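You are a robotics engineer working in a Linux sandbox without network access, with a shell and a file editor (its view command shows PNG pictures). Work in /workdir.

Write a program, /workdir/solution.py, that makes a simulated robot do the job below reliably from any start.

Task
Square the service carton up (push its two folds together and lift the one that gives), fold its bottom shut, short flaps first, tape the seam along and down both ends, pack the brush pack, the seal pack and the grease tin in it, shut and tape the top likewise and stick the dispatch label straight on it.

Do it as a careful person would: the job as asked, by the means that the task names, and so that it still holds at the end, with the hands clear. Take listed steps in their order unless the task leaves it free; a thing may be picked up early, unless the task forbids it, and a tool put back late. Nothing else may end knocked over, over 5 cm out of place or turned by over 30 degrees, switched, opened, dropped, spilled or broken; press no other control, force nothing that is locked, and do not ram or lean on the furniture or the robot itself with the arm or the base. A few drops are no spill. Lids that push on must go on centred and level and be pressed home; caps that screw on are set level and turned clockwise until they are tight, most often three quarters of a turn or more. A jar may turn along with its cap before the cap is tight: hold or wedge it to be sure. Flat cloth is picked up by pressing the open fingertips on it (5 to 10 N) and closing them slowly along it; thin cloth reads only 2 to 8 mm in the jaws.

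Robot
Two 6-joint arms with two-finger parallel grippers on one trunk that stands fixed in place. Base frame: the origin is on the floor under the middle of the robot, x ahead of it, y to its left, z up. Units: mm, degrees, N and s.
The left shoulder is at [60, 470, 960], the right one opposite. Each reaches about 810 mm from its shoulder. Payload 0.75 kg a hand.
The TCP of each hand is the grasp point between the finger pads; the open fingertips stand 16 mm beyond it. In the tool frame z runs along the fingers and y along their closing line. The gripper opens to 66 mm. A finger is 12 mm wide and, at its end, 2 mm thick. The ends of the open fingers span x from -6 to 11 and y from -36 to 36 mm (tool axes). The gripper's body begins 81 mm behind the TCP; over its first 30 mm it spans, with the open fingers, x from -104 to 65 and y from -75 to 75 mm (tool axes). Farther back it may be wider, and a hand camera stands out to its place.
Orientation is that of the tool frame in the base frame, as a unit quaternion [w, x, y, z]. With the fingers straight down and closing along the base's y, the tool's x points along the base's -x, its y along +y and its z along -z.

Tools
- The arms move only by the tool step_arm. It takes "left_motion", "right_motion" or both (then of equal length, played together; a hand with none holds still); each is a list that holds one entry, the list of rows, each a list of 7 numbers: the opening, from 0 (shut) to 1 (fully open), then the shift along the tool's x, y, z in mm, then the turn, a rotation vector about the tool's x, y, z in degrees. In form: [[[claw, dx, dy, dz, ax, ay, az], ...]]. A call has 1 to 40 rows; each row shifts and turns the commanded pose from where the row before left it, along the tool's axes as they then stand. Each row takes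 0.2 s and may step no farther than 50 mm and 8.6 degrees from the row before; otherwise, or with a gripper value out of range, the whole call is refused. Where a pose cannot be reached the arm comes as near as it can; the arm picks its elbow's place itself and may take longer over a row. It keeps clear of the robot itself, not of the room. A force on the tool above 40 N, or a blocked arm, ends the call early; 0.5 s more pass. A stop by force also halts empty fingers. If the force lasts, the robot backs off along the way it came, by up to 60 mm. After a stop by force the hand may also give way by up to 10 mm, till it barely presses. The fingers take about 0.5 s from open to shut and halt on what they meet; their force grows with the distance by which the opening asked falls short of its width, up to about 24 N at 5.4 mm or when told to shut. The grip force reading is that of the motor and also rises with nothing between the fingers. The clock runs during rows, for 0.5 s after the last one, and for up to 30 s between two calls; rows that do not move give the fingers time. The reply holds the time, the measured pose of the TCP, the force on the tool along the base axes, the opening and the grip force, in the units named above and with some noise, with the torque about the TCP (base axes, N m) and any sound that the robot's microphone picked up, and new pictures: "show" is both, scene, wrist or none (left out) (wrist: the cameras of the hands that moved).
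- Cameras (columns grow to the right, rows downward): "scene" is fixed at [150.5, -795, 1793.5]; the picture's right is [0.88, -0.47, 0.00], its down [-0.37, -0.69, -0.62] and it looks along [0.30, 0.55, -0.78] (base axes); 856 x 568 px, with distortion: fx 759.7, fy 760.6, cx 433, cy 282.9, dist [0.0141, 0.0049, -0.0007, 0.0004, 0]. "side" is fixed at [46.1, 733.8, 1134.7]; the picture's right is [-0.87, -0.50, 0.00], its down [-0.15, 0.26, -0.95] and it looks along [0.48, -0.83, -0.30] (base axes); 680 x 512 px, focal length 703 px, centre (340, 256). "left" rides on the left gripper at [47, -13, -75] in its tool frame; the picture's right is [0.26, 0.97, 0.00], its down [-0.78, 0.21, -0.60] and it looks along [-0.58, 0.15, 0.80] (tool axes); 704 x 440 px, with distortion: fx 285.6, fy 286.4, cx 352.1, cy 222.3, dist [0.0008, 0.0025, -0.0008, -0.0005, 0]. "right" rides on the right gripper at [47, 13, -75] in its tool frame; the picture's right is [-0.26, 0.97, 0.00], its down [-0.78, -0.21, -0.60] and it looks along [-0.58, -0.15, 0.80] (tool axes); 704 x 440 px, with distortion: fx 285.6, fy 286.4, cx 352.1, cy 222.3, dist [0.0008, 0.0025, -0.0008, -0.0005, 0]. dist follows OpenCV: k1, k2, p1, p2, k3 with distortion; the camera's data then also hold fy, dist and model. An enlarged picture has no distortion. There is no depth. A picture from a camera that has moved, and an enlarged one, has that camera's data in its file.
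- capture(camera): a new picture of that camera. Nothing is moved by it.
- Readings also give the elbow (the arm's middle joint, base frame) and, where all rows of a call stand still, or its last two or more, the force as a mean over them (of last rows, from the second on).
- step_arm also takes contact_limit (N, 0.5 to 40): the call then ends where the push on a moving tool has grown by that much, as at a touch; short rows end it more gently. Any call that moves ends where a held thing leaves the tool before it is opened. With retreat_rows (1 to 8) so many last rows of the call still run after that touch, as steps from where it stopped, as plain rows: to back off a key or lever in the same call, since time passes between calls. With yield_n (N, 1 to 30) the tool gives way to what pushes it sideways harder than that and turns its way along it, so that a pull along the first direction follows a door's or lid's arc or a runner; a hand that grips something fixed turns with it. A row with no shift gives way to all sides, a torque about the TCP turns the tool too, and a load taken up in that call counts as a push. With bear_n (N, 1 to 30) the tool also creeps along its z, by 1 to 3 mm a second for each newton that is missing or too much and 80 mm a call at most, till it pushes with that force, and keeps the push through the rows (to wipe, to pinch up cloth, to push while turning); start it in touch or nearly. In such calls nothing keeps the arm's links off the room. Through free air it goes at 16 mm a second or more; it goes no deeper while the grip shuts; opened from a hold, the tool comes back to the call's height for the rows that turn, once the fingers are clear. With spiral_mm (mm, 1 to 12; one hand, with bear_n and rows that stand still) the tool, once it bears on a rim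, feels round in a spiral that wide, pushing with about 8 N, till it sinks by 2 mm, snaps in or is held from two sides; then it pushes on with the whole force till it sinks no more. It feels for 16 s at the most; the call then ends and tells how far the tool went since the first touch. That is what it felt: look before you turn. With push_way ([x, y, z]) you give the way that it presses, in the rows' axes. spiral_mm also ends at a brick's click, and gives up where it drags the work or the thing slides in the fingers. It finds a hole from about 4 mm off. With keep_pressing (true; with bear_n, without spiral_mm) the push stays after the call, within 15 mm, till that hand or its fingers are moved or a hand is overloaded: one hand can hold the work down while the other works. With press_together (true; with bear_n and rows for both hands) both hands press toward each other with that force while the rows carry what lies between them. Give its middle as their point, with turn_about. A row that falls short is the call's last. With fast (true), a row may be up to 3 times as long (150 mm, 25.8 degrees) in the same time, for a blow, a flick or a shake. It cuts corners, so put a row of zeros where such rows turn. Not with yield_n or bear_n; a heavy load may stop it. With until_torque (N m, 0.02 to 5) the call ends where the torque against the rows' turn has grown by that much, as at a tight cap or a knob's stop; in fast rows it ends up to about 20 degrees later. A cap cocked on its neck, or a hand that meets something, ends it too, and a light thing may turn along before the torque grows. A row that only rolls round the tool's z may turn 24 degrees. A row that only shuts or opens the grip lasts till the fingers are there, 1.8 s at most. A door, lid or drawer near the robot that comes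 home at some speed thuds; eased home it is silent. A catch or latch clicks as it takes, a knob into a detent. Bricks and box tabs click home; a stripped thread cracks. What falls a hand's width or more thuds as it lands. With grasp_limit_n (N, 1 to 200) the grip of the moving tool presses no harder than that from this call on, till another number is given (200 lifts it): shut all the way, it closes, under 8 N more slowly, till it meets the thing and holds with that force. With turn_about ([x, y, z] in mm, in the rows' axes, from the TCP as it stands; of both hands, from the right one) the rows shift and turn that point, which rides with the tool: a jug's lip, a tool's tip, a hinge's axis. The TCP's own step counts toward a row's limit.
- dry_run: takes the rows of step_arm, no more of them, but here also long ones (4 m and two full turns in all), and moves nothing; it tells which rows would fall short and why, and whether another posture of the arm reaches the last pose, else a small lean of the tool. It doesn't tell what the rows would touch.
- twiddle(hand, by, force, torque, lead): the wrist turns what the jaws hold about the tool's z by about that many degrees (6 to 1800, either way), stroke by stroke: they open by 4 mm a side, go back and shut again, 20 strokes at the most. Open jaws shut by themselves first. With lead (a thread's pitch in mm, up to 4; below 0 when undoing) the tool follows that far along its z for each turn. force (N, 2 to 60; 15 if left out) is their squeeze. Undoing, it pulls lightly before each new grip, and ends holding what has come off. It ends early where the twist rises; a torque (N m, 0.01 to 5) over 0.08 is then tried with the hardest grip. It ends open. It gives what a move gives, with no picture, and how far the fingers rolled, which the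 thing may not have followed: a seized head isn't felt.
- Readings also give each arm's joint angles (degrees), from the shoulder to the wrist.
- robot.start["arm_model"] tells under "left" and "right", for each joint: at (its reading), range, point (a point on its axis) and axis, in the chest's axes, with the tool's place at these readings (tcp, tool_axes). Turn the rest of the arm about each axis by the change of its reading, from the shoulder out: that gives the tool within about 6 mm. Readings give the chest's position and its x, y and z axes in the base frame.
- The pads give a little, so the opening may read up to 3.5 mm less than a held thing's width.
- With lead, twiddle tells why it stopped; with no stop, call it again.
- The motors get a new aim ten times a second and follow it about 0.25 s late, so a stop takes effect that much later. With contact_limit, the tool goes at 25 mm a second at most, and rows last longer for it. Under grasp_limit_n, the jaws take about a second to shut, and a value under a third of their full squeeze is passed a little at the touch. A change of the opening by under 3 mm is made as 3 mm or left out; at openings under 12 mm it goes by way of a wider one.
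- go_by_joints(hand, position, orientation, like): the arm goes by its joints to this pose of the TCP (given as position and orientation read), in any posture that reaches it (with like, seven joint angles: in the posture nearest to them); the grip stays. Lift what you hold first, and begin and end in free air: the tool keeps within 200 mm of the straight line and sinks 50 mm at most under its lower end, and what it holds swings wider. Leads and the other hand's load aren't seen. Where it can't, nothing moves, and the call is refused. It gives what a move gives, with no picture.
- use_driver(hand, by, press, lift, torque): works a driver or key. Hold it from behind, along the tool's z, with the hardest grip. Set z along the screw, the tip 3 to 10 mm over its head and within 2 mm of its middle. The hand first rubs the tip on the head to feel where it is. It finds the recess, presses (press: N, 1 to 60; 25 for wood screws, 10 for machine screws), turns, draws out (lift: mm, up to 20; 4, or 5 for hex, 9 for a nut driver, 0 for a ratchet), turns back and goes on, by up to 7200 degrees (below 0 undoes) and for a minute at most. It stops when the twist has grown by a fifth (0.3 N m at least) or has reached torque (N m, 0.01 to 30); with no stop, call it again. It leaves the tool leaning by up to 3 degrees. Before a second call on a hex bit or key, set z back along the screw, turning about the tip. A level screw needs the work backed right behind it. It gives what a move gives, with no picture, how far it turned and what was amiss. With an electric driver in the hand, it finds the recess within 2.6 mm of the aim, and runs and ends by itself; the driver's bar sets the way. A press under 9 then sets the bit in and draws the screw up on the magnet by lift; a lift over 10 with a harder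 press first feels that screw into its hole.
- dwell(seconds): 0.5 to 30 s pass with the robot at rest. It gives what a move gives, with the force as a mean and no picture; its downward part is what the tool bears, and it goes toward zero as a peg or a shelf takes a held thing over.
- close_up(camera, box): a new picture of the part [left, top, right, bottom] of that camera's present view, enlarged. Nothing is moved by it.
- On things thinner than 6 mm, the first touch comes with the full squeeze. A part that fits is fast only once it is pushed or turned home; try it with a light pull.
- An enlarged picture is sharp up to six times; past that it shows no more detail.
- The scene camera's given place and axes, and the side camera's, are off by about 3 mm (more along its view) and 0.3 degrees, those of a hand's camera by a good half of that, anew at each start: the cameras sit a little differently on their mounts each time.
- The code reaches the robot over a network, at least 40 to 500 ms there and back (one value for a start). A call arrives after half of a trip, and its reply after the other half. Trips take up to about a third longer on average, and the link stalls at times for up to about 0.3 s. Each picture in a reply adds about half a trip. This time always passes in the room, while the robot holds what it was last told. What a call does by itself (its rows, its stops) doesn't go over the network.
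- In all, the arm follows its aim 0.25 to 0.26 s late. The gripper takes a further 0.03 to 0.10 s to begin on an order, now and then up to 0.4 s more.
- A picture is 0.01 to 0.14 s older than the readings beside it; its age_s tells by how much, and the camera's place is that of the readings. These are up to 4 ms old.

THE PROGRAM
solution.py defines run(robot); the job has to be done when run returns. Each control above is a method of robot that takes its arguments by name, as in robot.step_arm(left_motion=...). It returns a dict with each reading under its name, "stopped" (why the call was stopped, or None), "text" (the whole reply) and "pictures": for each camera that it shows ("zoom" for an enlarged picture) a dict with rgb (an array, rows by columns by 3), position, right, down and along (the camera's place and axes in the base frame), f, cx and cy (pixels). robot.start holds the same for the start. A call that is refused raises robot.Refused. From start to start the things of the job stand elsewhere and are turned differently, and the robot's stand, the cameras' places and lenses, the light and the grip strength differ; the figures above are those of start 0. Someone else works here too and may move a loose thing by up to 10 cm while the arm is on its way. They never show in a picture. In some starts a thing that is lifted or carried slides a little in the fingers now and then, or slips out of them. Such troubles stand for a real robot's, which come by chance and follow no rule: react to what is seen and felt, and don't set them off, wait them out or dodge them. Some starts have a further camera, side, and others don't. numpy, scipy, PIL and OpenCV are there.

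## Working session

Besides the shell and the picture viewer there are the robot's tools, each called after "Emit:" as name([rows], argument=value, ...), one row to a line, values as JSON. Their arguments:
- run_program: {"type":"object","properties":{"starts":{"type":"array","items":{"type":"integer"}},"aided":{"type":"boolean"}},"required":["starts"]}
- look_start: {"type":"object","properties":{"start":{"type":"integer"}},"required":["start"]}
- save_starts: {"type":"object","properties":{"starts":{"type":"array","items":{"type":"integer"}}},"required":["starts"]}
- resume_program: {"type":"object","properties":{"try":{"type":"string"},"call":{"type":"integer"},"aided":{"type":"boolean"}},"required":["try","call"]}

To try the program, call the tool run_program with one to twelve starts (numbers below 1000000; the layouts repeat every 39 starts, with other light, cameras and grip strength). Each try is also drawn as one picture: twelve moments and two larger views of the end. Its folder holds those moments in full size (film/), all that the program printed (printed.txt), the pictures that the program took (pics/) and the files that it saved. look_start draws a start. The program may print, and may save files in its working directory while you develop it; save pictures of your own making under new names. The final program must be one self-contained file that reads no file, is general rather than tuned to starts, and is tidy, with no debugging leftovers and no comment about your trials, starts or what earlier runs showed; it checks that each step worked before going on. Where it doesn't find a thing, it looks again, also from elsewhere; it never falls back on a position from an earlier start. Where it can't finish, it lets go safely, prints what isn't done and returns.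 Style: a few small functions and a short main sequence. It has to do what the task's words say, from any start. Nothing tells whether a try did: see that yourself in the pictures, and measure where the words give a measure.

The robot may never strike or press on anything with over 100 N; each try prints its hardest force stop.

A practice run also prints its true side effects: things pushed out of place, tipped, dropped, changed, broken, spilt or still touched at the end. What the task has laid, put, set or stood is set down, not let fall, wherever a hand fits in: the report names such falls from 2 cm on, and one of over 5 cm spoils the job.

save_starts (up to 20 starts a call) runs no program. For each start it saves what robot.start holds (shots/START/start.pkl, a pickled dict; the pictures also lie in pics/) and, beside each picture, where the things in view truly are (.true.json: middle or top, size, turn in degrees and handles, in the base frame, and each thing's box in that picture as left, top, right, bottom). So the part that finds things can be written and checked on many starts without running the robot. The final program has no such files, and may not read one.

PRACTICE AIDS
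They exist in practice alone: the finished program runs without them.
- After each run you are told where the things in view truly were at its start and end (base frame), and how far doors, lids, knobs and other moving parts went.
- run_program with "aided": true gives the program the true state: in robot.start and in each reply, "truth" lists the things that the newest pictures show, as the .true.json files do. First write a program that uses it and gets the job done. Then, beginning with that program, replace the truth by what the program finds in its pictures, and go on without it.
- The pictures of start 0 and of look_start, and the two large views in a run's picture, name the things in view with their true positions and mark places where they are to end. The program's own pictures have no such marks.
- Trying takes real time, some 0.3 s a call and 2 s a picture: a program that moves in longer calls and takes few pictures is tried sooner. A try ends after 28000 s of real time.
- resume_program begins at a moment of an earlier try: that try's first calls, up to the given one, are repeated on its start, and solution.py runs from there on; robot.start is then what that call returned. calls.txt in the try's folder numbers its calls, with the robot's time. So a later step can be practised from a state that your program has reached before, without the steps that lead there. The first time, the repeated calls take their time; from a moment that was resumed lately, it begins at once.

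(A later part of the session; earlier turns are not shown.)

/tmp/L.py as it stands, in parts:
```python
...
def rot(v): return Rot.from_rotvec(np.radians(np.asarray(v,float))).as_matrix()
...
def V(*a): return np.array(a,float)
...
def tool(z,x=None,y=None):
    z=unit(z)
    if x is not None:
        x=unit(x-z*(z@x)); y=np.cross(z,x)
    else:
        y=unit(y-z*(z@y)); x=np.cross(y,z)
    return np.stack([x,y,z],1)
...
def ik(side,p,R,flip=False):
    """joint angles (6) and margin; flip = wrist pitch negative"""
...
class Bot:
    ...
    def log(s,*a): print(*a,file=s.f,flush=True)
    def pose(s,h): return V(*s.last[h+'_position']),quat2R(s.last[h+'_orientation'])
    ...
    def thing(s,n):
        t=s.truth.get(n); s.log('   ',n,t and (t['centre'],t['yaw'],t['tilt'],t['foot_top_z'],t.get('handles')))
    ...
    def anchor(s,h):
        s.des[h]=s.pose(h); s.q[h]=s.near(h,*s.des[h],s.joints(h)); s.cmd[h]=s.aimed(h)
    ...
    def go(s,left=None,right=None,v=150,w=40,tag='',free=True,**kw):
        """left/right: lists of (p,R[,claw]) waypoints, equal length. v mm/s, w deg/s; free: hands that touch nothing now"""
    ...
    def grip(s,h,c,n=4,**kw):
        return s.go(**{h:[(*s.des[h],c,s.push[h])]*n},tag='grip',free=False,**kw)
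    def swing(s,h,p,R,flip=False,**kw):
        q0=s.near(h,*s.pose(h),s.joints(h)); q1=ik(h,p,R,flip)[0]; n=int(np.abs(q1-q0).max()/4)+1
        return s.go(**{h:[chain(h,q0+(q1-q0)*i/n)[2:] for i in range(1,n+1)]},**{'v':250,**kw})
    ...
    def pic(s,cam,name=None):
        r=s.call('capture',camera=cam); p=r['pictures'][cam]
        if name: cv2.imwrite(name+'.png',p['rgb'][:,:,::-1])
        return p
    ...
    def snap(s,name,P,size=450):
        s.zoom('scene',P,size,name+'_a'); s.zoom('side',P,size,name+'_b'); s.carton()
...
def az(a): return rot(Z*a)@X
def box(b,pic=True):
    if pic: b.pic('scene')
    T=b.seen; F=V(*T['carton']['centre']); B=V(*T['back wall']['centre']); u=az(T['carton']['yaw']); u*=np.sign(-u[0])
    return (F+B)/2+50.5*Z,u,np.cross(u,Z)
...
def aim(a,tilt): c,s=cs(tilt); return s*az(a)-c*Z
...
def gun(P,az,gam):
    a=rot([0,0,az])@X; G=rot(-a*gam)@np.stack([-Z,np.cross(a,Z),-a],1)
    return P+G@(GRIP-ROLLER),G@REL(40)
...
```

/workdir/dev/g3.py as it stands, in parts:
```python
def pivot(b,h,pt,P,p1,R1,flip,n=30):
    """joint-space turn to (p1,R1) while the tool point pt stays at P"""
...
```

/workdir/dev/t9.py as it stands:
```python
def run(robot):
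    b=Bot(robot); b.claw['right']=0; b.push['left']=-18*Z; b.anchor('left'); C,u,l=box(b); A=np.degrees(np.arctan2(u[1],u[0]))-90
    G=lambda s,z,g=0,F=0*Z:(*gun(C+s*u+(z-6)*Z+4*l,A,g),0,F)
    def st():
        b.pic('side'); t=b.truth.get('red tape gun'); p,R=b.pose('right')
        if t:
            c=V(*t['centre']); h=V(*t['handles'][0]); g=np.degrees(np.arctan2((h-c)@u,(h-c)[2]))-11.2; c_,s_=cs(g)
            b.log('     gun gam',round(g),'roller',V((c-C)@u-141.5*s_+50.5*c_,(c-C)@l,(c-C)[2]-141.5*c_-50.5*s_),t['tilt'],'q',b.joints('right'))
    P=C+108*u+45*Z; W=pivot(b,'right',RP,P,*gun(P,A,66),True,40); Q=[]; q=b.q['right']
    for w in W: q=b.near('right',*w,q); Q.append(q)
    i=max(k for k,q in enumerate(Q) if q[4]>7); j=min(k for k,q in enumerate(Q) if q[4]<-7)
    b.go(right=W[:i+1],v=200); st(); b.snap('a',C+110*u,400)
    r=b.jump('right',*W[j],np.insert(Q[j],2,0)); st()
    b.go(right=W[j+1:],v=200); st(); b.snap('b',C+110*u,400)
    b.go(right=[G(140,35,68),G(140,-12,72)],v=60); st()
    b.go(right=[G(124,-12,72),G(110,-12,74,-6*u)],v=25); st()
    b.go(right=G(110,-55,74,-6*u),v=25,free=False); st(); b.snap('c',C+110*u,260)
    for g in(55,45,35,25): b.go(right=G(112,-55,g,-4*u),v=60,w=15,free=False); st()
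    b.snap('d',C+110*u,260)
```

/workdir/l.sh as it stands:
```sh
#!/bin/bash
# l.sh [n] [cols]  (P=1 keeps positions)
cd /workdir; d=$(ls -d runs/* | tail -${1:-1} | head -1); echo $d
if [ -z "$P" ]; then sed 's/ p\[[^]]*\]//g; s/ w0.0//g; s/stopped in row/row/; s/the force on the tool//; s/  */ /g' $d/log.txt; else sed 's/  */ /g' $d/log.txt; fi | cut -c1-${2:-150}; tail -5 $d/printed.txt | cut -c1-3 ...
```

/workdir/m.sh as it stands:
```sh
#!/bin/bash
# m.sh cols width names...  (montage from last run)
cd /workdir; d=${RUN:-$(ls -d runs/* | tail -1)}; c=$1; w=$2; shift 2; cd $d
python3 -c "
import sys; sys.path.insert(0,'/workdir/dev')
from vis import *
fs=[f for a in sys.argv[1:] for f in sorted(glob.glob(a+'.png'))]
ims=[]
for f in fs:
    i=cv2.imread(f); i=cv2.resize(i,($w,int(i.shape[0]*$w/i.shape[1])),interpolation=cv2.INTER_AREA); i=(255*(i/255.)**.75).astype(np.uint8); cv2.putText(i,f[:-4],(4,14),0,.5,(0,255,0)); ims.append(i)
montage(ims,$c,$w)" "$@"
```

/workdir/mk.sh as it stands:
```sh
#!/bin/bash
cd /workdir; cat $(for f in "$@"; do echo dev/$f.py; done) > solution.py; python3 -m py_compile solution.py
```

View /tmp/m.png

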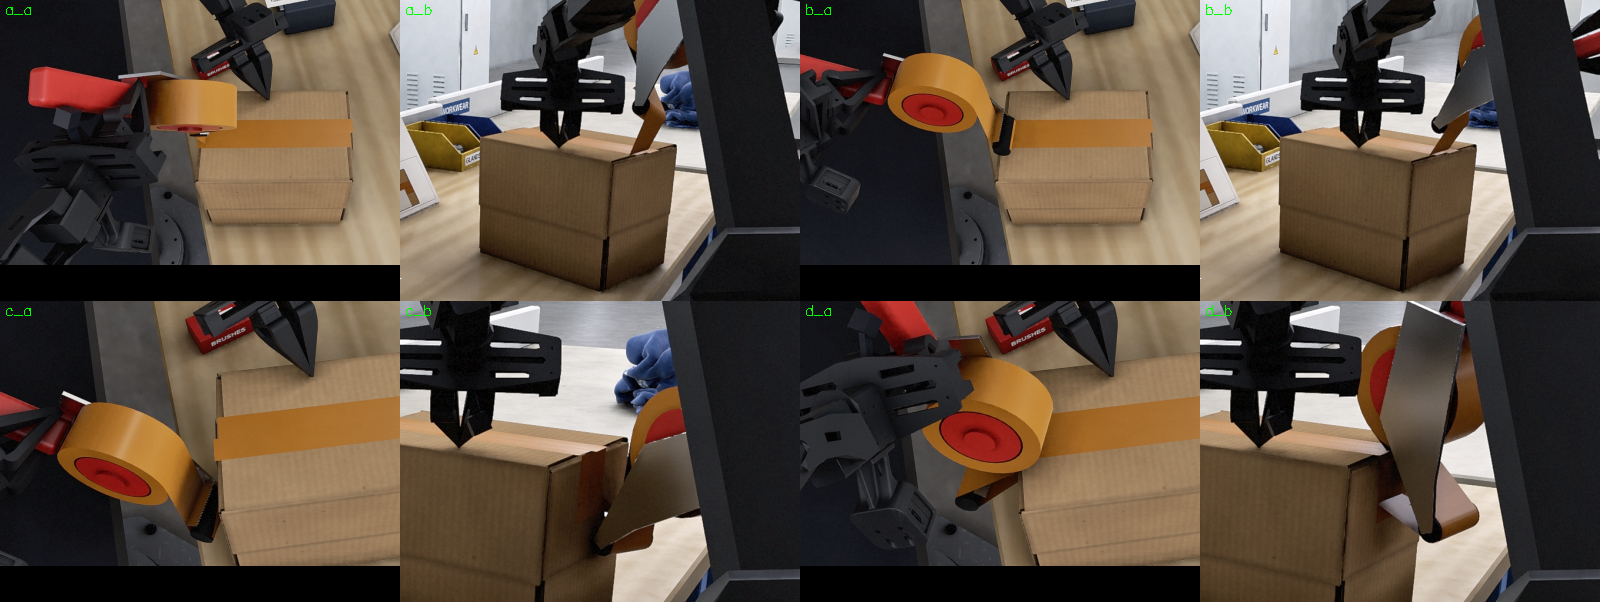

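```bash
cd /workdir
python3 - <<'E'
s=open('dev/t9.py').read()
s=s[:s.index("    P=C+108")]
s+='''    b.go(right=[G(140,35,68),G(140,-3,74)],v=60); st()
    b.go(right=[G(124,-3,74),G(112,-3,76,-3*u)],v=25); st()
    b.go(right=G(112,-30,76,-3*u),v=25,free=False); st(); b.snap('c',C+110*u,200)
    for g in(55,45,38,32,26,20): b.go(right=G(112,-38,g,-3*u),v=60,w=15,free=False); st()
    b.snap('d',C+110*u,200)
    b.go(right=G(100,-38,20,-3*u),v=30,w=15,free=False); st()
    b.go(right=G(100,-50,20,-3*u),v=30,w=15,free=False); st()
    for s in(130,160,190,220): b.go(right=G(s,-30,20),v=60,w=15,free=False); st()
    b.snap('e',C+110*u,300)
'''
open('dev/t10.py','w').write(s)
E
./mk.sh lib0 h0 g0 g3 t10
```

```text
(no output)
```

Emit:
resume_program(try="053_start1", call=229, aided=true)

```text
start 1: the program ran to its end; ended at 817 s after 39 calls; force stops 0; side effects: sk carton front bottom is still touched; sk gun is still touched; picture: runs/054_start1/film.png
truly, at the start (base frame, mm): service carton middle [435.0, -66.0, 742.0], turned -100.0 degrees; brush pack middle [335.0, 120.0, 755.0], turned 16.0 degrees; service carton inside top [391.0, -59.0, 818.0], turned -100.0 degrees; seal pack middle [433.0, 399.0, 753.0], turned -142.0 degrees; grease tin middle [553.0, 334.0, 757.0], turned 23.0 degrees; dispatch label middle [525.0, 218.0, 815.0], turned -91.0 degrees; label feeder middle [551.0, 217.0, 777.0], turned -91.0 degrees; service carton front bottom flap middle [348.0, -51.0, 742.0], turned to 0.0 degrees (shut 90.0, open 0.0); service carton back bottom flap middle [322.0, -199.0, 751.0], turned to 0.0 degrees (shut 90.0, open 0.0); service carton left bottom flap middle [358.0, -17.0, 748.0], turned to 0.0 degrees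 (shut 90.0, open 0.0); service carton back wall middle [410.0, -214.0, 751.0], turned to 178.0 degrees (shut 90.0, open 0.0); service carton left wall middle [441.0, -32.0, 748.0], turned to 2.0 degrees (shut 90.0, open 0.0); service carton right bottom flap middle [320.0, -234.0, 744.0], turned to -0.0 degrees (shut 90.0, open 0.0); service carton right wall middle [404.0, -249.0, 744.0], turned to 2.0 degrees (shut 90.0, open 0.0); service carton front top flap middle [523.0, -81.0, 742.0], turned to 0.0 degrees (shut 90.0, open 0.0); service carton left top flap middle [525.0, -46.0, 748.0], turned to 0.0 degrees (shut 90.0, open 0.0)
truly, at the end (base frame, mm): service carton middle [423.0, -86.0, 866.0], turned 170.0 degrees; brush pack middle [335.0, 120.0, 755.0], turned 16.0 degrees; service carton inside top [409.0, -161.0, 911.0], turned 170.0 degrees; seal pack middle [433.0, 399.0, 753.0], turned -142.0 degrees; grease tin middle [553.0, 334.0, 757.0], turned 23.0 degrees; dispatch label middle [525.0, 218.0, 815.0], turned -91.0 degrees; service carton front bottom flap middle [416.0, -124.0, 917.0], turned to 90.3 degrees (shut 90.0, open 0.0); red tape gun middle [181.0, -116.0, 1005.0], turned -40.0 degrees; service carton right bottom flap middle [334.0, -149.0, 913.0], turned to 90.0 degrees (shut 90.0, open 0.0); service carton back bottom flap middle [397.0, -199.0, 917.0], turned to 90.2 degrees (shut 90.0, open 0.0); service carton left bottom flap middle [479.0, -173.0, 913.0], turned to 90.0 degrees (shut 90.0, open 0.0); service carton right wall middle [297.0, -141.0, 866.0], turned to 88.0 degrees (shut 90.0, open 0.0); service carton back wall middle [390.0, -236.0, 866.0], turned to 92.0 degrees (shut 90.0, open 0.0); service carton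 front top flap middle [423.0, -89.0, 778.0], turned to 3.8 degrees (shut 90.0, open 0.0); service carton left wall middle [517.0, -182.0, 866.0], turned to 88.0 degrees (shut 90.0, open 0.0); service carton right top flap middle [297.0, -141.0, 781.0], turned to 0.0 degrees (shut 90.0, open 0.0)
truly, parts that move: service carton front bottom flap turns from 90 (shut) to 0 (open) degrees: 0 at the start, 0 to 90.3 on the way, 90.3 at the end; service carton back bottom flap turns from 90 (shut) to 0 (open) degrees: 0 at the start, 0 to 90.3 on the way, 90.2 at the end; service carton left bottom flap turns from 90 (shut) to 0 (open) degrees: 0 at the start, 0 to 90 on the way, 90 at the end; service carton back wall turns from 90 (shut) to 0 (open) degrees: 178 at the start, 92 to 178 on the way, 92 at the end; service carton left wall turns from 90 (shut) to 0 (open) degrees: 2 at the start, 2 to 88 on the way, 88 at the end; service carton right bottom flap turns from 90 (shut) to 0 (open) degrees: -0 at the start, -0 to 90.3 on the way, 90 at the end; service carton right wall turns from 90 (shut) to 0 (open) degrees: 2 at the start, 2 to 88 on the way, 88 at the end; service carton front top flap turns from 90 (shut) to 0 (open) degrees: 0 at the start, 0 to 4 on the way, 3.8 at the end
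```

```bash
cd /workdir; ./l.sh 1 130 | grep -v '^ c\['; ./m.sh 3 500 'c_b' 'd_b' 'e_b' 'c_a' 'd_a' 'e_a'
```

```text
runs/054_start1
#2 t794 R e[ 1.8 2. -1.9] r1.0 F[ 0.2 1.7 -1.1] w22.1
 gun gam 75 roller [128.9 -2.8 -14.9] 89 q [112.6 8.7 129.8 87.1 -73.8 59.1]
#4 t796 R e[-10.8 4.4 1.1] r3.2 F[-14.3 3.8 0.5] w22.3
 >> heard: rip
 gun gam 73 roller [118.4 -2.3 -22.7] 93 q [110.5 7.6 133.7 81.6 -72.1 64.7]
#6 t798 R e[-10.7 5.8 2.7] r3.3 F[-14.1 4.7 0.8] w22.3
 >> heard: rip
 gun gam 74 roller [116.8 -1.3 -44.1] 93 q [110.3 12.5 134.5 79.2 -73.1 70.4]
#12 t801 R e[-2.5 0.8 -1.9] r2.4 F[-4.7 1.8 -9.8] w22.3
 gun gam 52 roller [116.1 -6.5 -57.7] 90 q [ 98.9 -6.5 135.4 88.7 -52. 63.6]
#14 t802 R e[-1.1 0.9 -2. ] r2.1 F[-4.8 0.1 -9. ] w22.3
 >> heard: snap
 gun gam 41 roller [118.1 -4.6 -56. ] 89 q [ 90.3 -13.5 134. 97.3 -40.1 55.4]
#16 t804 R e[ 0.1 -0.1 -1.3] r1.4 F[-3.5 1.9 -9.5] w22.3
 gun gam 33 roller [121.8 -3.1 -54.7] 88 q [ 83. -17.2 132.3 108.4 -31.9 44.3]
#18 t805 R e[-1.2 1.2 1.3] r1.3 F[-4.7 1.2 -6. ] w22.3
 gun gam 27 roller [124.8 -1.7 -49.6] 88 q [ 76.1 -19.3 130.6 123.3 -24.6 30.3]
#20 t806 R e[-1.8 2.2 2.3] r1.5 F[-5. 2.2 -5.6] w22.7
 gun gam 19 roller [131.5 -0.3 -45.7] 88 q [ 69.1 -19.9 128.5 146.2 -20.4 9.2]
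#22 t807 R e[-1.1 2.1 3.7] r0.3 F[-12.3 0.1 -0.1] w23.6
 gun gam 12 roller [134.2 1. -41.4] 87 q [ 61.8 -19.4 125.8 174. -20.7 -18.1]
 !! limit right [ 58.8 -18.9 126. -179.5 -20.1 -26. ]
#26 t809 R e[-7.5 4.5 4.8] r0.6 F[-14.8 -1. -0.2] w24.3 STOP right hand out of reach, approached as far as the arm can: row 2 (row
 gun gam 10 roller [136.6 0.8 -39.5] 87 q [ 61.1 -19.1 125.5 174. -20.4 -18.5]
 !! limit right [ 58.8 -18.2 127.7 -179.4 -17.6 -26.1]
#28 t810 R e[-2.6 7.6 10.3] r1.7 F[-12.9 7.1 11.4] w26.3 STOP right hand out of reach, approached as far as the arm can: row 4 (ro
 gun gam 4 roller [152. 0.5 -42.3] 83 q [ 60.6 -18.1 126.5 173.8 -17.2 -18.6]
#30 t812 R e[ 1.4 -2.1 -18.9] r3.1 F[ 0.6 3.7 -8. ] w23.9
 gun gam 10 roller [157.8 -3.7 -54.4] 85 q [ 65.2 -18.8 126.5 167.4 -23.3 -9.6]
#32 t813 R e[ 2.3 -3.8 -24.2] r3.8 F[ 2.9 7.4 -4.5] w22.9
 gun gam 14 roller [172.8 -6.5 -61. ] 84 q [ 72.2 -19.2 127.5 154.5 -25.7 7. ]
#34 t815 R e[ 2.7 -4.1 -23.9] r3.8 F[ 1.2 -3. -5.3] w22.9
 gun gam 14 roller [202. -7.3 -61. ] 84 q [ 79.3 -19.2 127.5 145.4 -29. 19.3]
#36 t816 R e[ 2.4 -4.4 -22.3] r3.7 F[ 0.5 -6.5 -6.7] w22.9
 gun gam 13 roller [235.1 -7.3 -60.8] 84 q [ 86.4 -18.6 126.7 138.7 -33.2 29.7]
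```

View /tmp/m.png

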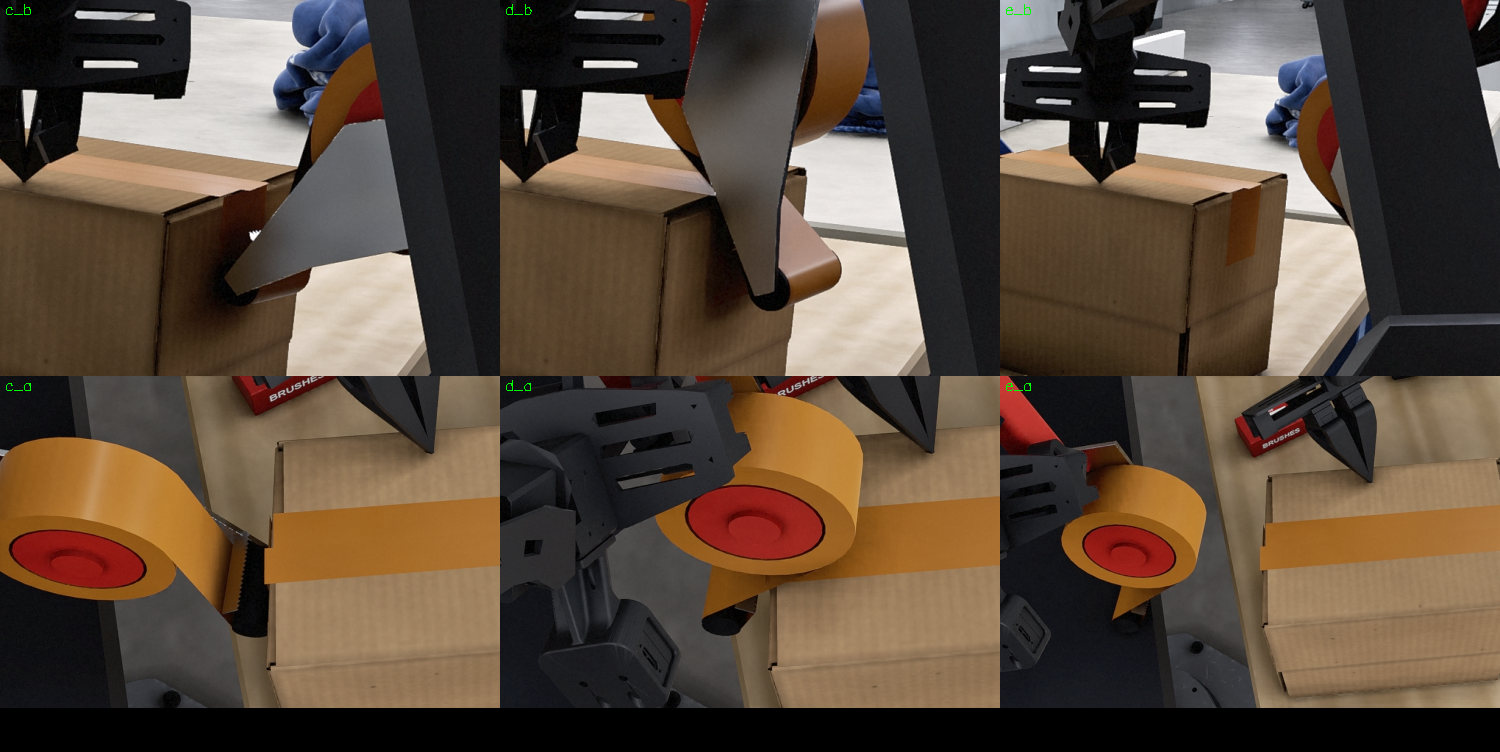

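```bash
cd /workdir
python3 - <<'E'
s=open('dev/t9.py').read()
s=s[:s.index("    P=C+108")].replace("G=lambda s,z,g=0,F=0*Z:(*gun(C+s*u+(z-6)*Z+4*l,A,g),0,F)","G=lambda s,z,g=0,F=0*Z,y=0:(*gun(C+s*u+(z-6)*Z+(4+y)*l,A,g),0,F)")
s+='''    b.push['right']=-18*Z; b.anchor('right')
    for k in range(1,7): b.go(right=G(-20+20*k,14,-5,-18*Z,-4*k),v=25,free=False); st()
    b.go(right=G(104,60,0,0*Z,-24),v=40,free=False); b.go(right=G(180,120,0,0*Z,-24),v=80); b.snap('d',C,260)
'''
open('dev/t11.py','w').write(s)
E
./mk.sh lib0 h0 g0 g3 t11
```

```text
(no output)
```

Emit:
resume_program(try="052_start1", call=208, aided=true)

```text
start 1: the program ran to its end; ended at 786 s after 19 calls; force stops 0; side effects: sk carton front bottom is still touched; sk gun is still touched; picture: runs/055_start1/film.png
truly, at the start (base frame, mm): service carton middle [435.0, -66.0, 742.0], turned -100.0 degrees; brush pack middle [335.0, 120.0, 755.0], turned 16.0 degrees; service carton inside top [391.0, -59.0, 818.0], turned -100.0 degrees; seal pack middle [433.0, 399.0, 753.0], turned -142.0 degrees; grease tin middle [553.0, 334.0, 757.0], turned 23.0 degrees; dispatch label middle [525.0, 218.0, 815.0], turned -91.0 degrees; label feeder middle [551.0, 217.0, 777.0], turned -91.0 degrees; service carton front bottom flap middle [348.0, -51.0, 742.0], turned to 0.0 degrees (shut 90.0, open 0.0); service carton back bottom flap middle [322.0, -199.0, 751.0], turned to 0.0 degrees (shut 90.0, open 0.0); service carton left bottom flap middle [358.0, -17.0, 748.0], turned to 0.0 degrees (shut 90.0, open 0.0); service carton back wall middle [410.0, -214.0, 751.0], turned to 178.0 degrees (shut 90.0, open 0.0); service carton left wall middle [441.0, -32.0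, 748.0], turned to 2.0 degrees (shut 90.0, open 0.0); service carton right bottom flap middle [320.0, -234.0, 744.0], turned to -0.0 degrees (shut 90.0, open 0.0); service carton right wall middle [404.0, -249.0, 744.0], turned to 2.0 degrees (shut 90.0, open 0.0); service carton front top flap middle [523.0, -81.0, 742.0], turned to 0.0 degrees (shut 90.0, open 0.0); service carton left top flap middle [525.0, -46.0, 748.0], turned to 0.0 degrees (shut 90.0, open 0.0)
truly, at the end (base frame, mm): service carton middle [417.0, -92.0, 866.0], turned 165.0 degrees; brush pack middle [335.0, 120.0, 755.0], turned 16.0 degrees; service carton inside top [396.0, -167.0, 911.0], turned 165.0 degrees; seal pack middle [433.0, 399.0, 753.0], turned -142.0 degrees; grease tin middle [553.0, 334.0, 757.0], turned 23.0 degrees; dispatch label middle [525.0, 218.0, 815.0], turned -91.0 degrees; service carton front bottom flap middle [407.0, -129.0, 917.0], turned to 90.3 degrees (shut 90.0, open 0.0); red tape gun middle [260.0, -158.0, 1175.0], turned -103.0 degrees; service carton right bottom flap middle [322.0, -148.0, 913.0], turned to 90.0 degrees (shut 90.0, open 0.0); service carton back bottom flap middle [381.0, -202.0, 917.0], turned to 90.3 degrees (shut 90.0, open 0.0); service carton left bottom flap middle [465.0, -184.0, 913.0], turned to 90.0 degrees (shut 90.0, open 0.0); service carton right wall middle [286.0, -137.0, 866.0], turned to 87.9 degrees (shut 90.0, open 0.0); service carton back wall middle [371.0, -239.0, 866.0], turned to 92.1 degrees (shut 90.0, open 0.0); service carton front top flap middle [416.0, -93.0, 778.0], turned to 1.3 degrees (shut 90.0, open 0.0); service carton left wall middle [502.0, -195.0, 866.0], turned to 87.9 degrees (shut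 90.0, open 0.0); service carton right top flap middle [286.0, -136.0, 782.0], turned to 0.0 degrees (shut 90.0, open 0.0)
truly, parts that move: service carton front bottom flap turns from 90 (shut) to 0 (open) degrees: 0 at the start, 0 to 90.4 on the way, 90.3 at the end; service carton back bottom flap turns from 90 (shut) to 0 (open) degrees: 0 at the start, 0 to 90.3 on the way, 90.3 at the end; service carton left bottom flap turns from 90 (shut) to 0 (open) degrees: 0 at the start, 0 to 90.2 on the way, 90 at the end; service carton back wall turns from 90 (shut) to 0 (open) degrees: 178 at the start, 92.1 to 178 on the way, 92.1 at the end; service carton left wall turns from 90 (shut) to 0 (open) degrees: 2 at the start, 2 to 87.9 on the way, 87.9 at the end; service carton right bottom flap turns from 90 (shut) to 0 (open) degrees: -0 at the start, -0 to 90.3 on the way, 90 at the end; service carton right wall turns from 90 (shut) to 0 (open) degrees: 2 at the start, 2 to 87.9 on the way, 87.9 at the end; service carton front top flap turns from 90 (shut) to 0 (open) degrees: 0 at the start, -0.6 to 1.3 on the way, 1.3 at the end
```

```bash
cd /workdir; ./l.sh 1 100 | grep -v '^ c\['; ./m.sh 2 600 'd_*'
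```

```text
runs/055_start1
#2 t773 R e[-2.2 -0.1 1.1] r0.7 F[ 8.1 1. 12.8] w22.0
 >> heard: rip
 gun gam -6 roller [ 1.3 -3.4 14.5] 90 q [ 22.5 3.8 90.7 46.4 61.6 115.3]
#4 t774 R e[-2.5 -0.2 1.5] r1.0 F[ 8.2 2.4 12.8] w22.0
 >> heard: rip
 gun gam -5 roller [19.4 -7.6 14.8] 90 q [ 23.9 0.3 94.9 46.3 60.1 115.3]
#6 t776 R e[-3. -0.8 1.6] r1.1 F[ 8.2 1.5 13.7] w22.0
 >> heard: rip
 gun gam -5 roller [ 39.9 -12.1 14.8] 90 q [ 25.4 -3.2 99.1 46.2 58.5 115.9]
#8 t778 R e[-3.2 -1.4 1.8] r1.1 F[ 7.2 1.7 13.7] w22.0
 gun gam -5 roller [ 61.8 -16.6 15.4] 90 q [ 27.1 -6.6 102.9 46. 57. 116.8]
#10 t780 R e[-3.3 -1.3 1.9] r1.1 F[ 6.5 2. 14.6] w22.0
 gun gam -5 roller [ 82. -21.1 15.3] 90 q [ 29. -9.9 106.4 45.5 55.4 118.2]
#12 t782 R e[-3.2 -2.2 1.8] r1.2 F[ 6.4 2.4 14. ] w22.0
 gun gam -6 roller [102.1 -25.3 14.5] 90 q [ 31. -13.2 109.8 44.9 53.8 119.9]
#14 t784 R e[-4.7 -0.5 -0.8] r2.6 F[ 0.8 0.5 -9.2] w22.0
#15 t786 R e[-2. -0.5 0.8] r0.8 F[ 1.2 1.3 -8.5] w22.0
 >> heard: snap
```

View /tmp/m.png

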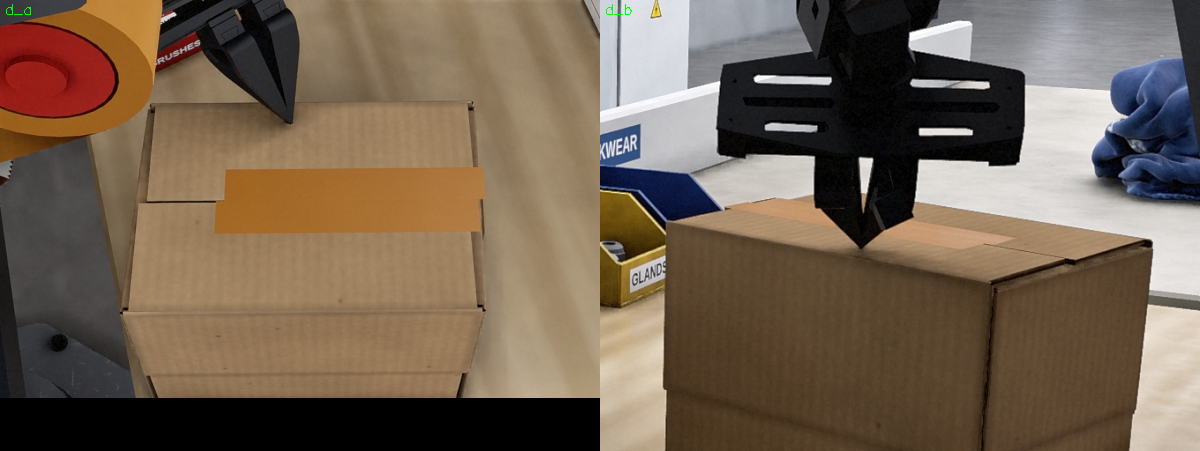

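```bash
cd /workdir
cat > dev/l1.py <<'E'
def run(robot):
    b=Bot(robot); t=b.truth['dispatch label']; b.log({k:v for k,v in t.items()}); b.log({k:v for k,v in b.truth['label feeder'].items()})
    P=V(*t['centre']); b.snap('a',P-20*Z,170)
    u=az(t['yaw']-90); b.log(u)
    R=tool(aim(0,55),x=Z); b.swing('left',P+110*u+50*Z,R); b.pic('left','w1')
    R=tool(aim(-50,55),x=Z); b.go(left=(P+80*u+90*Y+10*Z,R)); b.pic('left','w2')
E
./mk.sh lib0 h0 l1
```

```text
(no output)
```

Emit:
run_program(starts=[0], aided=true)

```text
start 0: the program ran to its end; ended at 14 s after 7 calls; force stops 0; side effects: none; picture: runs/056_start0/film.png
truly, at the start (base frame, mm): service carton middle [490.0, -75.0, 742.0], turned -90.0 degrees; brush pack middle [547.0, 288.0, 755.0], turned 131.0 degrees; service carton inside top [445.0, -75.0, 818.0], turned -90.0 degrees; seal pack middle [437.0, 189.0, 753.0], turned -103.0 degrees; grease tin middle [390.0, 94.0, 757.0], turned -34.0 degrees; dispatch label middle [540.0, 150.0, 815.0], turned -90.0 degrees; label feeder middle [566.0, 150.0, 777.0], turned -90.0 degrees; service carton left bottom flap middle [405.0, -40.0, 748.0], turned to 0.0 degrees (shut 90.0, open 0.0); service carton front bottom flap middle [401.0, -75.0, 742.0], turned to 0.0 degrees (shut 90.0, open 0.0); service carton left wall middle [490.0, -40.0, 748.0], turned to 2.0 degrees (shut 90.0, open 0.0); service carton back bottom flap middle [401.0, -225.0, 751.0], turned to 0.0 degrees (shut 90.0, open 0.0); service carton right bottom flap middle [405.0, -260.0, 744.0], turned to -0.0 degrees (shut 90.0, open 0.0); service carton left top flap middle [575.0, -40.0, 748.0], turned to 0.0 degrees (shut 90.0, open 0.0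); service carton back wall middle [490.0, -225.0, 751.0], turned to 178.0 degrees (shut 90.0, open 0.0); service carton front top flap middle [579.0, -75.0, 742.0], turned to 0.0 degrees (shut 90.0, open 0.0); service carton right wall middle [490.0, -260.0, 744.0], turned to 2.0 degrees (shut 90.0, open 0.0)
truly, at the end (base frame, mm): service carton middle [490.0, -75.0, 742.0], turned -90.0 degrees; brush pack middle [547.0, 288.0, 755.0], turned 131.0 degrees; service carton inside top [445.0, -75.0, 818.0], turned -90.0 degrees; seal pack middle [437.0, 189.0, 753.0], turned -103.0 degrees; grease tin middle [390.0, 94.0, 757.0], turned -34.0 degrees; dispatch label middle [540.0, 150.0, 815.0], turned -90.0 degrees; label feeder middle [566.0, 150.0, 777.0], turned -90.0 degrees; service carton left wall middle [490.0, -40.0, 748.0], turned to 2.0 degrees (shut 90.0, open 0.0); service carton left bottom flap middle [405.0, -40.0, 748.0], turned to 0.0 degrees (shut 90.0, open 0.0); service carton left top flap middle [575.0, -40.0, 748.0], turned to 0.0 degrees (shut 90.0, open 0.0); service carton front bottom flap middle [401.0, -75.0, 742.0], turned to 0.0 degrees (shut 90.0, open 0.0); service carton front top flap middle [579.0, -75.0, 742.0], turned to 0.0 degrees (shut 90.0, open 0.0); service carton back bottom flap middle [401.0, -225.0, 751.0], turned to 0.0 degrees (shut 90.0, open 0.0); service carton right bottom flap middle [405.0, -260.0, 744.0], turned to -0.0 degrees (shut 90.0, open 0.0); service carton back wall middle [490.0, -225.0, 751.0], turned to 178.0 degrees (shut 90.0, open 0.0); service carton right wall middle [490.0, -260.0, 744.0], turned to 2.0 degrees (shut 90.0, open 0.0)
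truly, parts that move: service carton left bottom flap turns from 90 (shut) to 0 (open) degrees: 0 at the start, 0 to 0 on the way, 0 at the end; service carton front bottom flap turns from 90 (shut) to 0 (open) degrees: 0 at the start, 0 to 0 on the way, 0 at the end; service carton left wall turns from 90 (shut) to 0 (open) degrees: 2 at the start, 2 to 2 on the way, 2 at the end; service carton back bottom flap turns from 90 (shut) to 0 (open) degrees: 0 at the start, 0 to 0 on the way, 0 at the end; service carton right bottom flap turns from 90 (shut) to 0 (open) degrees: -0 at the start, -0 to -0 on the way, -0 at the end; service carton left top flap turns from 90 (shut) to 0 (open) degrees: 0 at the start, 0 to 0 on the way, 0 at the end; service carton back wall turns from 90 (shut) to 0 (open) degrees: 178 at the start, 178 to 178 on the way, 178 at the end; service carton front top flap turns from 90 (shut) to 0 (open) degrees: 0 at the start, 0 to 0 on the way, 0 at the end
```

```bash
cd /workdir; ./l.sh 1 500; ./m.sh 2 700 'a_*' 'w?'
```

```text
runs/056_start0
{'name': 'dispatch label', 'centre': [540.0, 150.0, 815.0], 'size': [76.0, 114.0, 0.0], 'yaw': -90.0, 'tilt': 0, 'foot_top_z': [814.0, 816.0]}
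{'name': 'label feeder', 'centre': [566.0, 150.0, 777.0], 'size': [120.0, 118.0, 75.0], 'yaw': -90.0, 'tilt': 0, 'foot_top_z': [740.0, 815.0]}
 c[490.0, -75.0, 742.0] y-90.0 t0 BBF=0 FBF=0 LBF=0 RBF=-0 FTF=0 LTF=0 BW=178 LW=2 RW=2
[-1. -0. 0.]
#4 t11 L e[-0.2 0. -1.2] r0.1 F[ 0.9 -1.5 2.9] w66.0
 !! limit left [ 29. 22. 131.1 163. 28.7 9.3]
#6 t14 L e[-11. -32.5 13.3] r18.0 F[ 1. -3. 2.] w66.0 STOP left hand out of reach, approached as far as the arm can: row 6 (row 6: joint 4 at its end (1 is at the should
```

View /tmp/m.png

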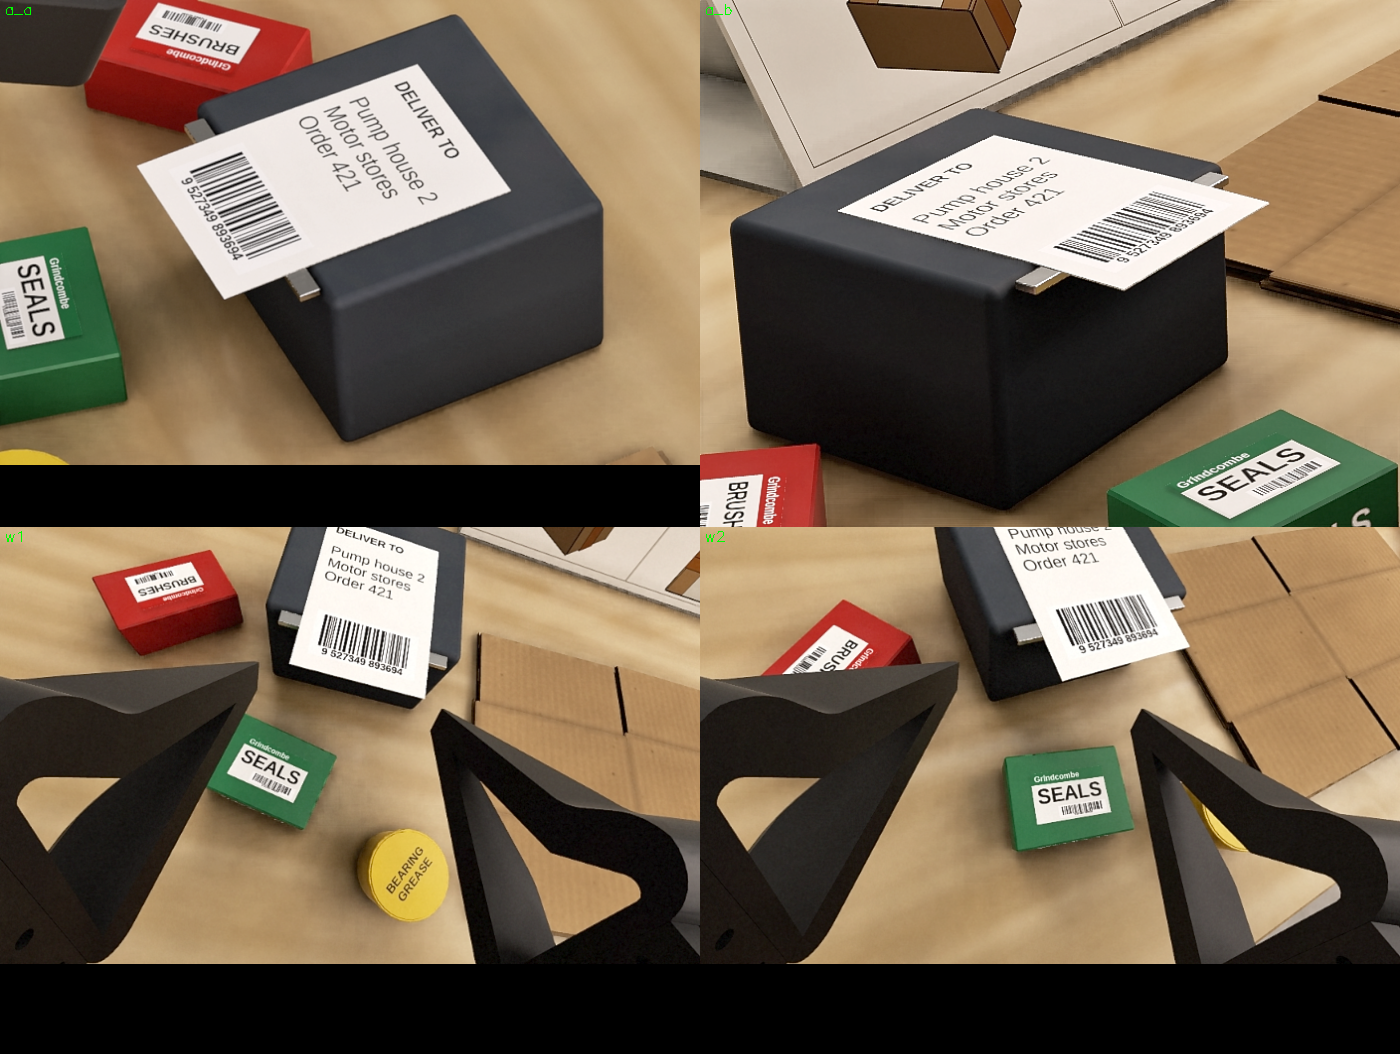

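```bash
cd /workdir; cat > dev/l2.py <<'E'
def lab(E,d,pitch,psi,depth):
    """pinch pose at label end E, label running along d"""
    k=np.cross(Z,d); M=rot(k*pitch); n=M@Z; z=M@rot(Z*psi)@d; R=tool(z,y=n*SG)
    return (E+depth*(M@d)-14*z-R@V(2,0,0),R)
SG=1
def run(robot):
    b=Bot(robot); b.claw['right']=0; b.claw['left']=0; C,u,l=box(b)
    p,R=b.pose('right'); b.go(right=(p+V(0,-60,120),R))
    p,R=b.pose('left'); b.go(left=[(p+80*Z,R),(p+V(0,200,140),R)]); b.pic('scene')
    t=b.seen['dispatch label']; P=V(*t['centre']); d=az(t['yaw']+90); E=P-57*d
    for sg in(1,-1):
        globals()['SG']=sg; b.log(sg,[ik('left',*lab(e,dd,35,-40,12),f) for e,dd in((E,d),(C+57*u,-u)) for f in(0,1)])
    globals()['SG']=min((1,-1),key=lambda sg:(globals().__setitem__('SG',sg),np.abs(ik('left',*lab(E,d,35,-40,12))[0][3:]).max())[1])
    b.claw['left']=.55
    b.swing('left',*lab(E-50*d+60*Z,d,35,-40,12)); b.go(left=lab(E-35*d,d,35,-40,12),v=60); b.pic('left','w1'); b.snap('a',E,160)
    b.go(left=lab(E,d,35,-40,12),v=30); b.snap('b',E,160); b.grip('left',0,6); b.snap('c',E,160); b.thing('dispatch label')
    b.go(left=lab(E-10*d+25*Z,d,35,-40,12),v=30); b.snap('d',E,160); b.thing('dispatch label'); b.thing('label feeder')
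    b.go(left=lab(E-30*d+130*Z,d,35,-40,12),v=40); b.snap('e',E+80*Z,240); b.pic('left','w2'); b.thing('dispatch label'); b.thing('label feeder')
E
./mk.sh lib0 h0 l2
```

```text
(no output)
```

Emit:
resume_program(try="054_start1", call=268, aided=true)

```text
start 1: the program ran to its end; ended at 842 s after 24 calls; force stops 1, the hardest at 41 N; side effects: sk gun is still touched; picture: runs/057_start1/film.png
truly, at the start (base frame, mm): service carton middle [435.0, -66.0, 742.0], turned -100.0 degrees; brush pack middle [335.0, 120.0, 755.0], turned 16.0 degrees; service carton inside top [391.0, -59.0, 818.0], turned -100.0 degrees; seal pack middle [433.0, 399.0, 753.0], turned -142.0 degrees; grease tin middle [553.0, 334.0, 757.0], turned 23.0 degrees; dispatch label middle [525.0, 218.0, 815.0], turned -91.0 degrees; label feeder middle [551.0, 217.0, 777.0], turned -91.0 degrees; service carton front bottom flap middle [348.0, -51.0, 742.0], turned to 0.0 degrees (shut 90.0, open 0.0); service carton back bottom flap middle [322.0, -199.0, 751.0], turned to 0.0 degrees (shut 90.0, open 0.0); service carton left bottom flap middle [358.0, -17.0, 748.0], turned to 0.0 degrees (shut 90.0, open 0.0); service carton back wall middle [410.0, -214.0, 751.0], turned to 178.0 degrees (shut 90.0, open 0.0); service carton left wall middle [441.0, -32.0, 748.0], turned to 2.0 degrees (shut 90.0, open 0.0); service carton right bottom flap middle [320.0, -234.0, 744.0], turned to -0.0 degrees (shut 90.0, open 0.0); service carton right wall middle [404.0, -249.0, 744.0], turned to 2.0 degrees (shut 90.0, open 0.0); service carton front top flap middle [523.0, -81.0, 742.0], turned to 0.0 degrees (shut 90.0, open 0.0); service carton left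 top flap middle [525.0, -46.0, 748.0], turned to 0.0 degrees (shut 90.0, open 0.0)
truly, at the end (base frame, mm): service carton middle [413.0, -83.0, 866.0], turned 170.0 degrees; brush pack middle [335.0, 120.0, 755.0], turned 16.0 degrees; service carton inside top [400.0, -159.0, 911.0], turned 170.0 degrees; seal pack middle [433.0, 399.0, 753.0], turned -142.0 degrees; grease tin middle [553.0, 334.0, 757.0], turned 23.0 degrees; dispatch label middle [526.0, 217.0, 815.0], turned -91.0 degrees; red tape gun middle [176.0, -172.0, 1127.0], turned -39.0 degrees; label feeder middle [552.0, 217.0, 777.0], turned -91.0 degrees; service carton right bottom flap middle [325.0, -147.0, 913.0], turned to 90.0 degrees (shut 90.0, open 0.0); service carton right wall middle [288.0, -139.0, 866.0], turned to 88.0 degrees (shut 90.0, open 0.0); service carton back bottom flap middle [389.0, -196.0, 917.0], turned to 90.2 degrees (shut 90.0, open 0.0); service carton front bottom flap middle [407.0, -121.0, 917.0], turned to 90.3 degrees (shut 90.0, open 0.0); service carton front top flap middle [413.0, -84.0, 778.0], turned to 1.6 degrees (shut 90.0, open 0.0); service carton back wall middle [382.0, -233.0, 866.0], turned to 92.0 degrees (shut 90.0, open 0.0); service carton right top flap middle [288.0, -139.0, 782.0], turned to 0.0 degrees (shut 90.0, open 0.0); service carton left bottom flap middle [471.0, -170.0, 913.0], turned to 90.0 degrees (shut 90.0, open 0.0)
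truly, parts that move: service carton front bottom flap turns from 90 (shut) to 0 (open) degrees: 0 at the start, 0 to 90.3 on the way, 90.3 at the end; service carton back bottom flap turns from 90 (shut) to 0 (open) degrees: 0 at the start, 0 to 90.3 on the way, 90.2 at the end; service carton left bottom flap turns from 90 (shut) to 0 (open) degrees: 0 at the start, 0 to 90 on the way, 90 at the end; service carton back wall turns from 90 (shut) to 0 (open) degrees: 178 at the start, 92 to 178 on the way, 92 at the end; service carton left wall turns from 90 (shut) to 0 (open) degrees: 2 at the start, 2 to 88 on the way, 88 at the end; service carton right bottom flap turns from 90 (shut) to 0 (open) degrees: -0 at the start, -0 to 90 on the way, 90 at the end; service carton right wall turns from 90 (shut) to 0 (open) degrees: 2 at the start, 2 to 88 on the way, 88 at the end; service carton front top flap turns from 90 (shut) to 0 (open) degrees: 0 at the start, 0 to 4 on the way, 1.6 at the end
```

```bash
cd /workdir; ./l.sh 1 330 | grep -v '^ c\['; ./m.sh 4 400 '?_b' 'e_a' 'w?'
```

```text
runs/057_start1
#2 t818 R e[-1.9 2.7 -1.2] r0.1 F[-0.6 1.4 -8.6] w22.9
#3 t821 L e[ -3.2 -8. -41.3] r6.9 F[ 6.9 -7.1 2. ]
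1 [(array([ 21.6, 31.1, 129.4, 148.5, 46.7, 125.4]), np.float64(311.6924128291812)), (array([ 21.6, 31.1, 129.4, -31.5, -46.7, -54.6]), np.float64(311.6924128291812)), (array([ 67.7, 40.4, 78.5, -102.1, 11.1, 41.9]), np.float64(504.74340683707453)), (array([ 67.7, 40.4, 78.5, 77.9, -11.1, -138.1]), np.float64(504.74340683707453)
-1 [(array([ 20.9, 31.5, 129.1, 147.7, 46.9, -54.4]), np.float64(312.86422905064046)), (array([ 20.9, 31.5, 129.1, -32.3, -46.9, 125.6]), np.float64(312.86422905064046)), (array([ 67.4, 40.3, 79. , -104.8, 10.8, -135.5]), np.float64(503.16523983675427)), (array([ 67.4, 40.3, 79. , 75.2, -10.8, 44.5]), np.float64(503.165239836754
#5 t828 L e[ 1.4 -2.6 2.4] r0.4 F[ 1.2 -1.4 3.3] w36.0
#6 t830 L e[ 1. -0.8 3.6] r0.7 F[-4.9 1.3 4.5] w36.0
#12 t833 L e[-14. -4.4 0.6] r2.5 F[ 0.1 -0.5 1.4] w36.2 STOP row 6 (left hand): passed its limit at 41 N (the readings are from after the 
#15 grip t835 L e[0.3 0.3 0.3] r0.4 F[ 1.7 -0.7 0.3]
 dispatch label ([526.0, 217.0, 815.0], -91.0, 0, [814.0, 816.0], None)
#18 t837 L e[-2.6 1.9 -4.6] r0.9 F[ 6. -2.3 -6.1]
 dispatch label ([526.0, 217.0, 815.0], -91.0, 0, [814.0, 816.0], None)
 label feeder ([552.0, 217.0, 777.0], -91.0, 0, [740.0, 815.0], None)
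#21 t841 L e[0. 0.2 2.2] r0.4 F[ 0.6 0.7 -4.7]
 dispatch label ([526.0, 217.0, 815.0], -91.0, 0, [814.0, 816.0], None)
 label feeder ([552.0, 217.0, 777.0], -91.0, 0, [740.0, 815.0], None)
```

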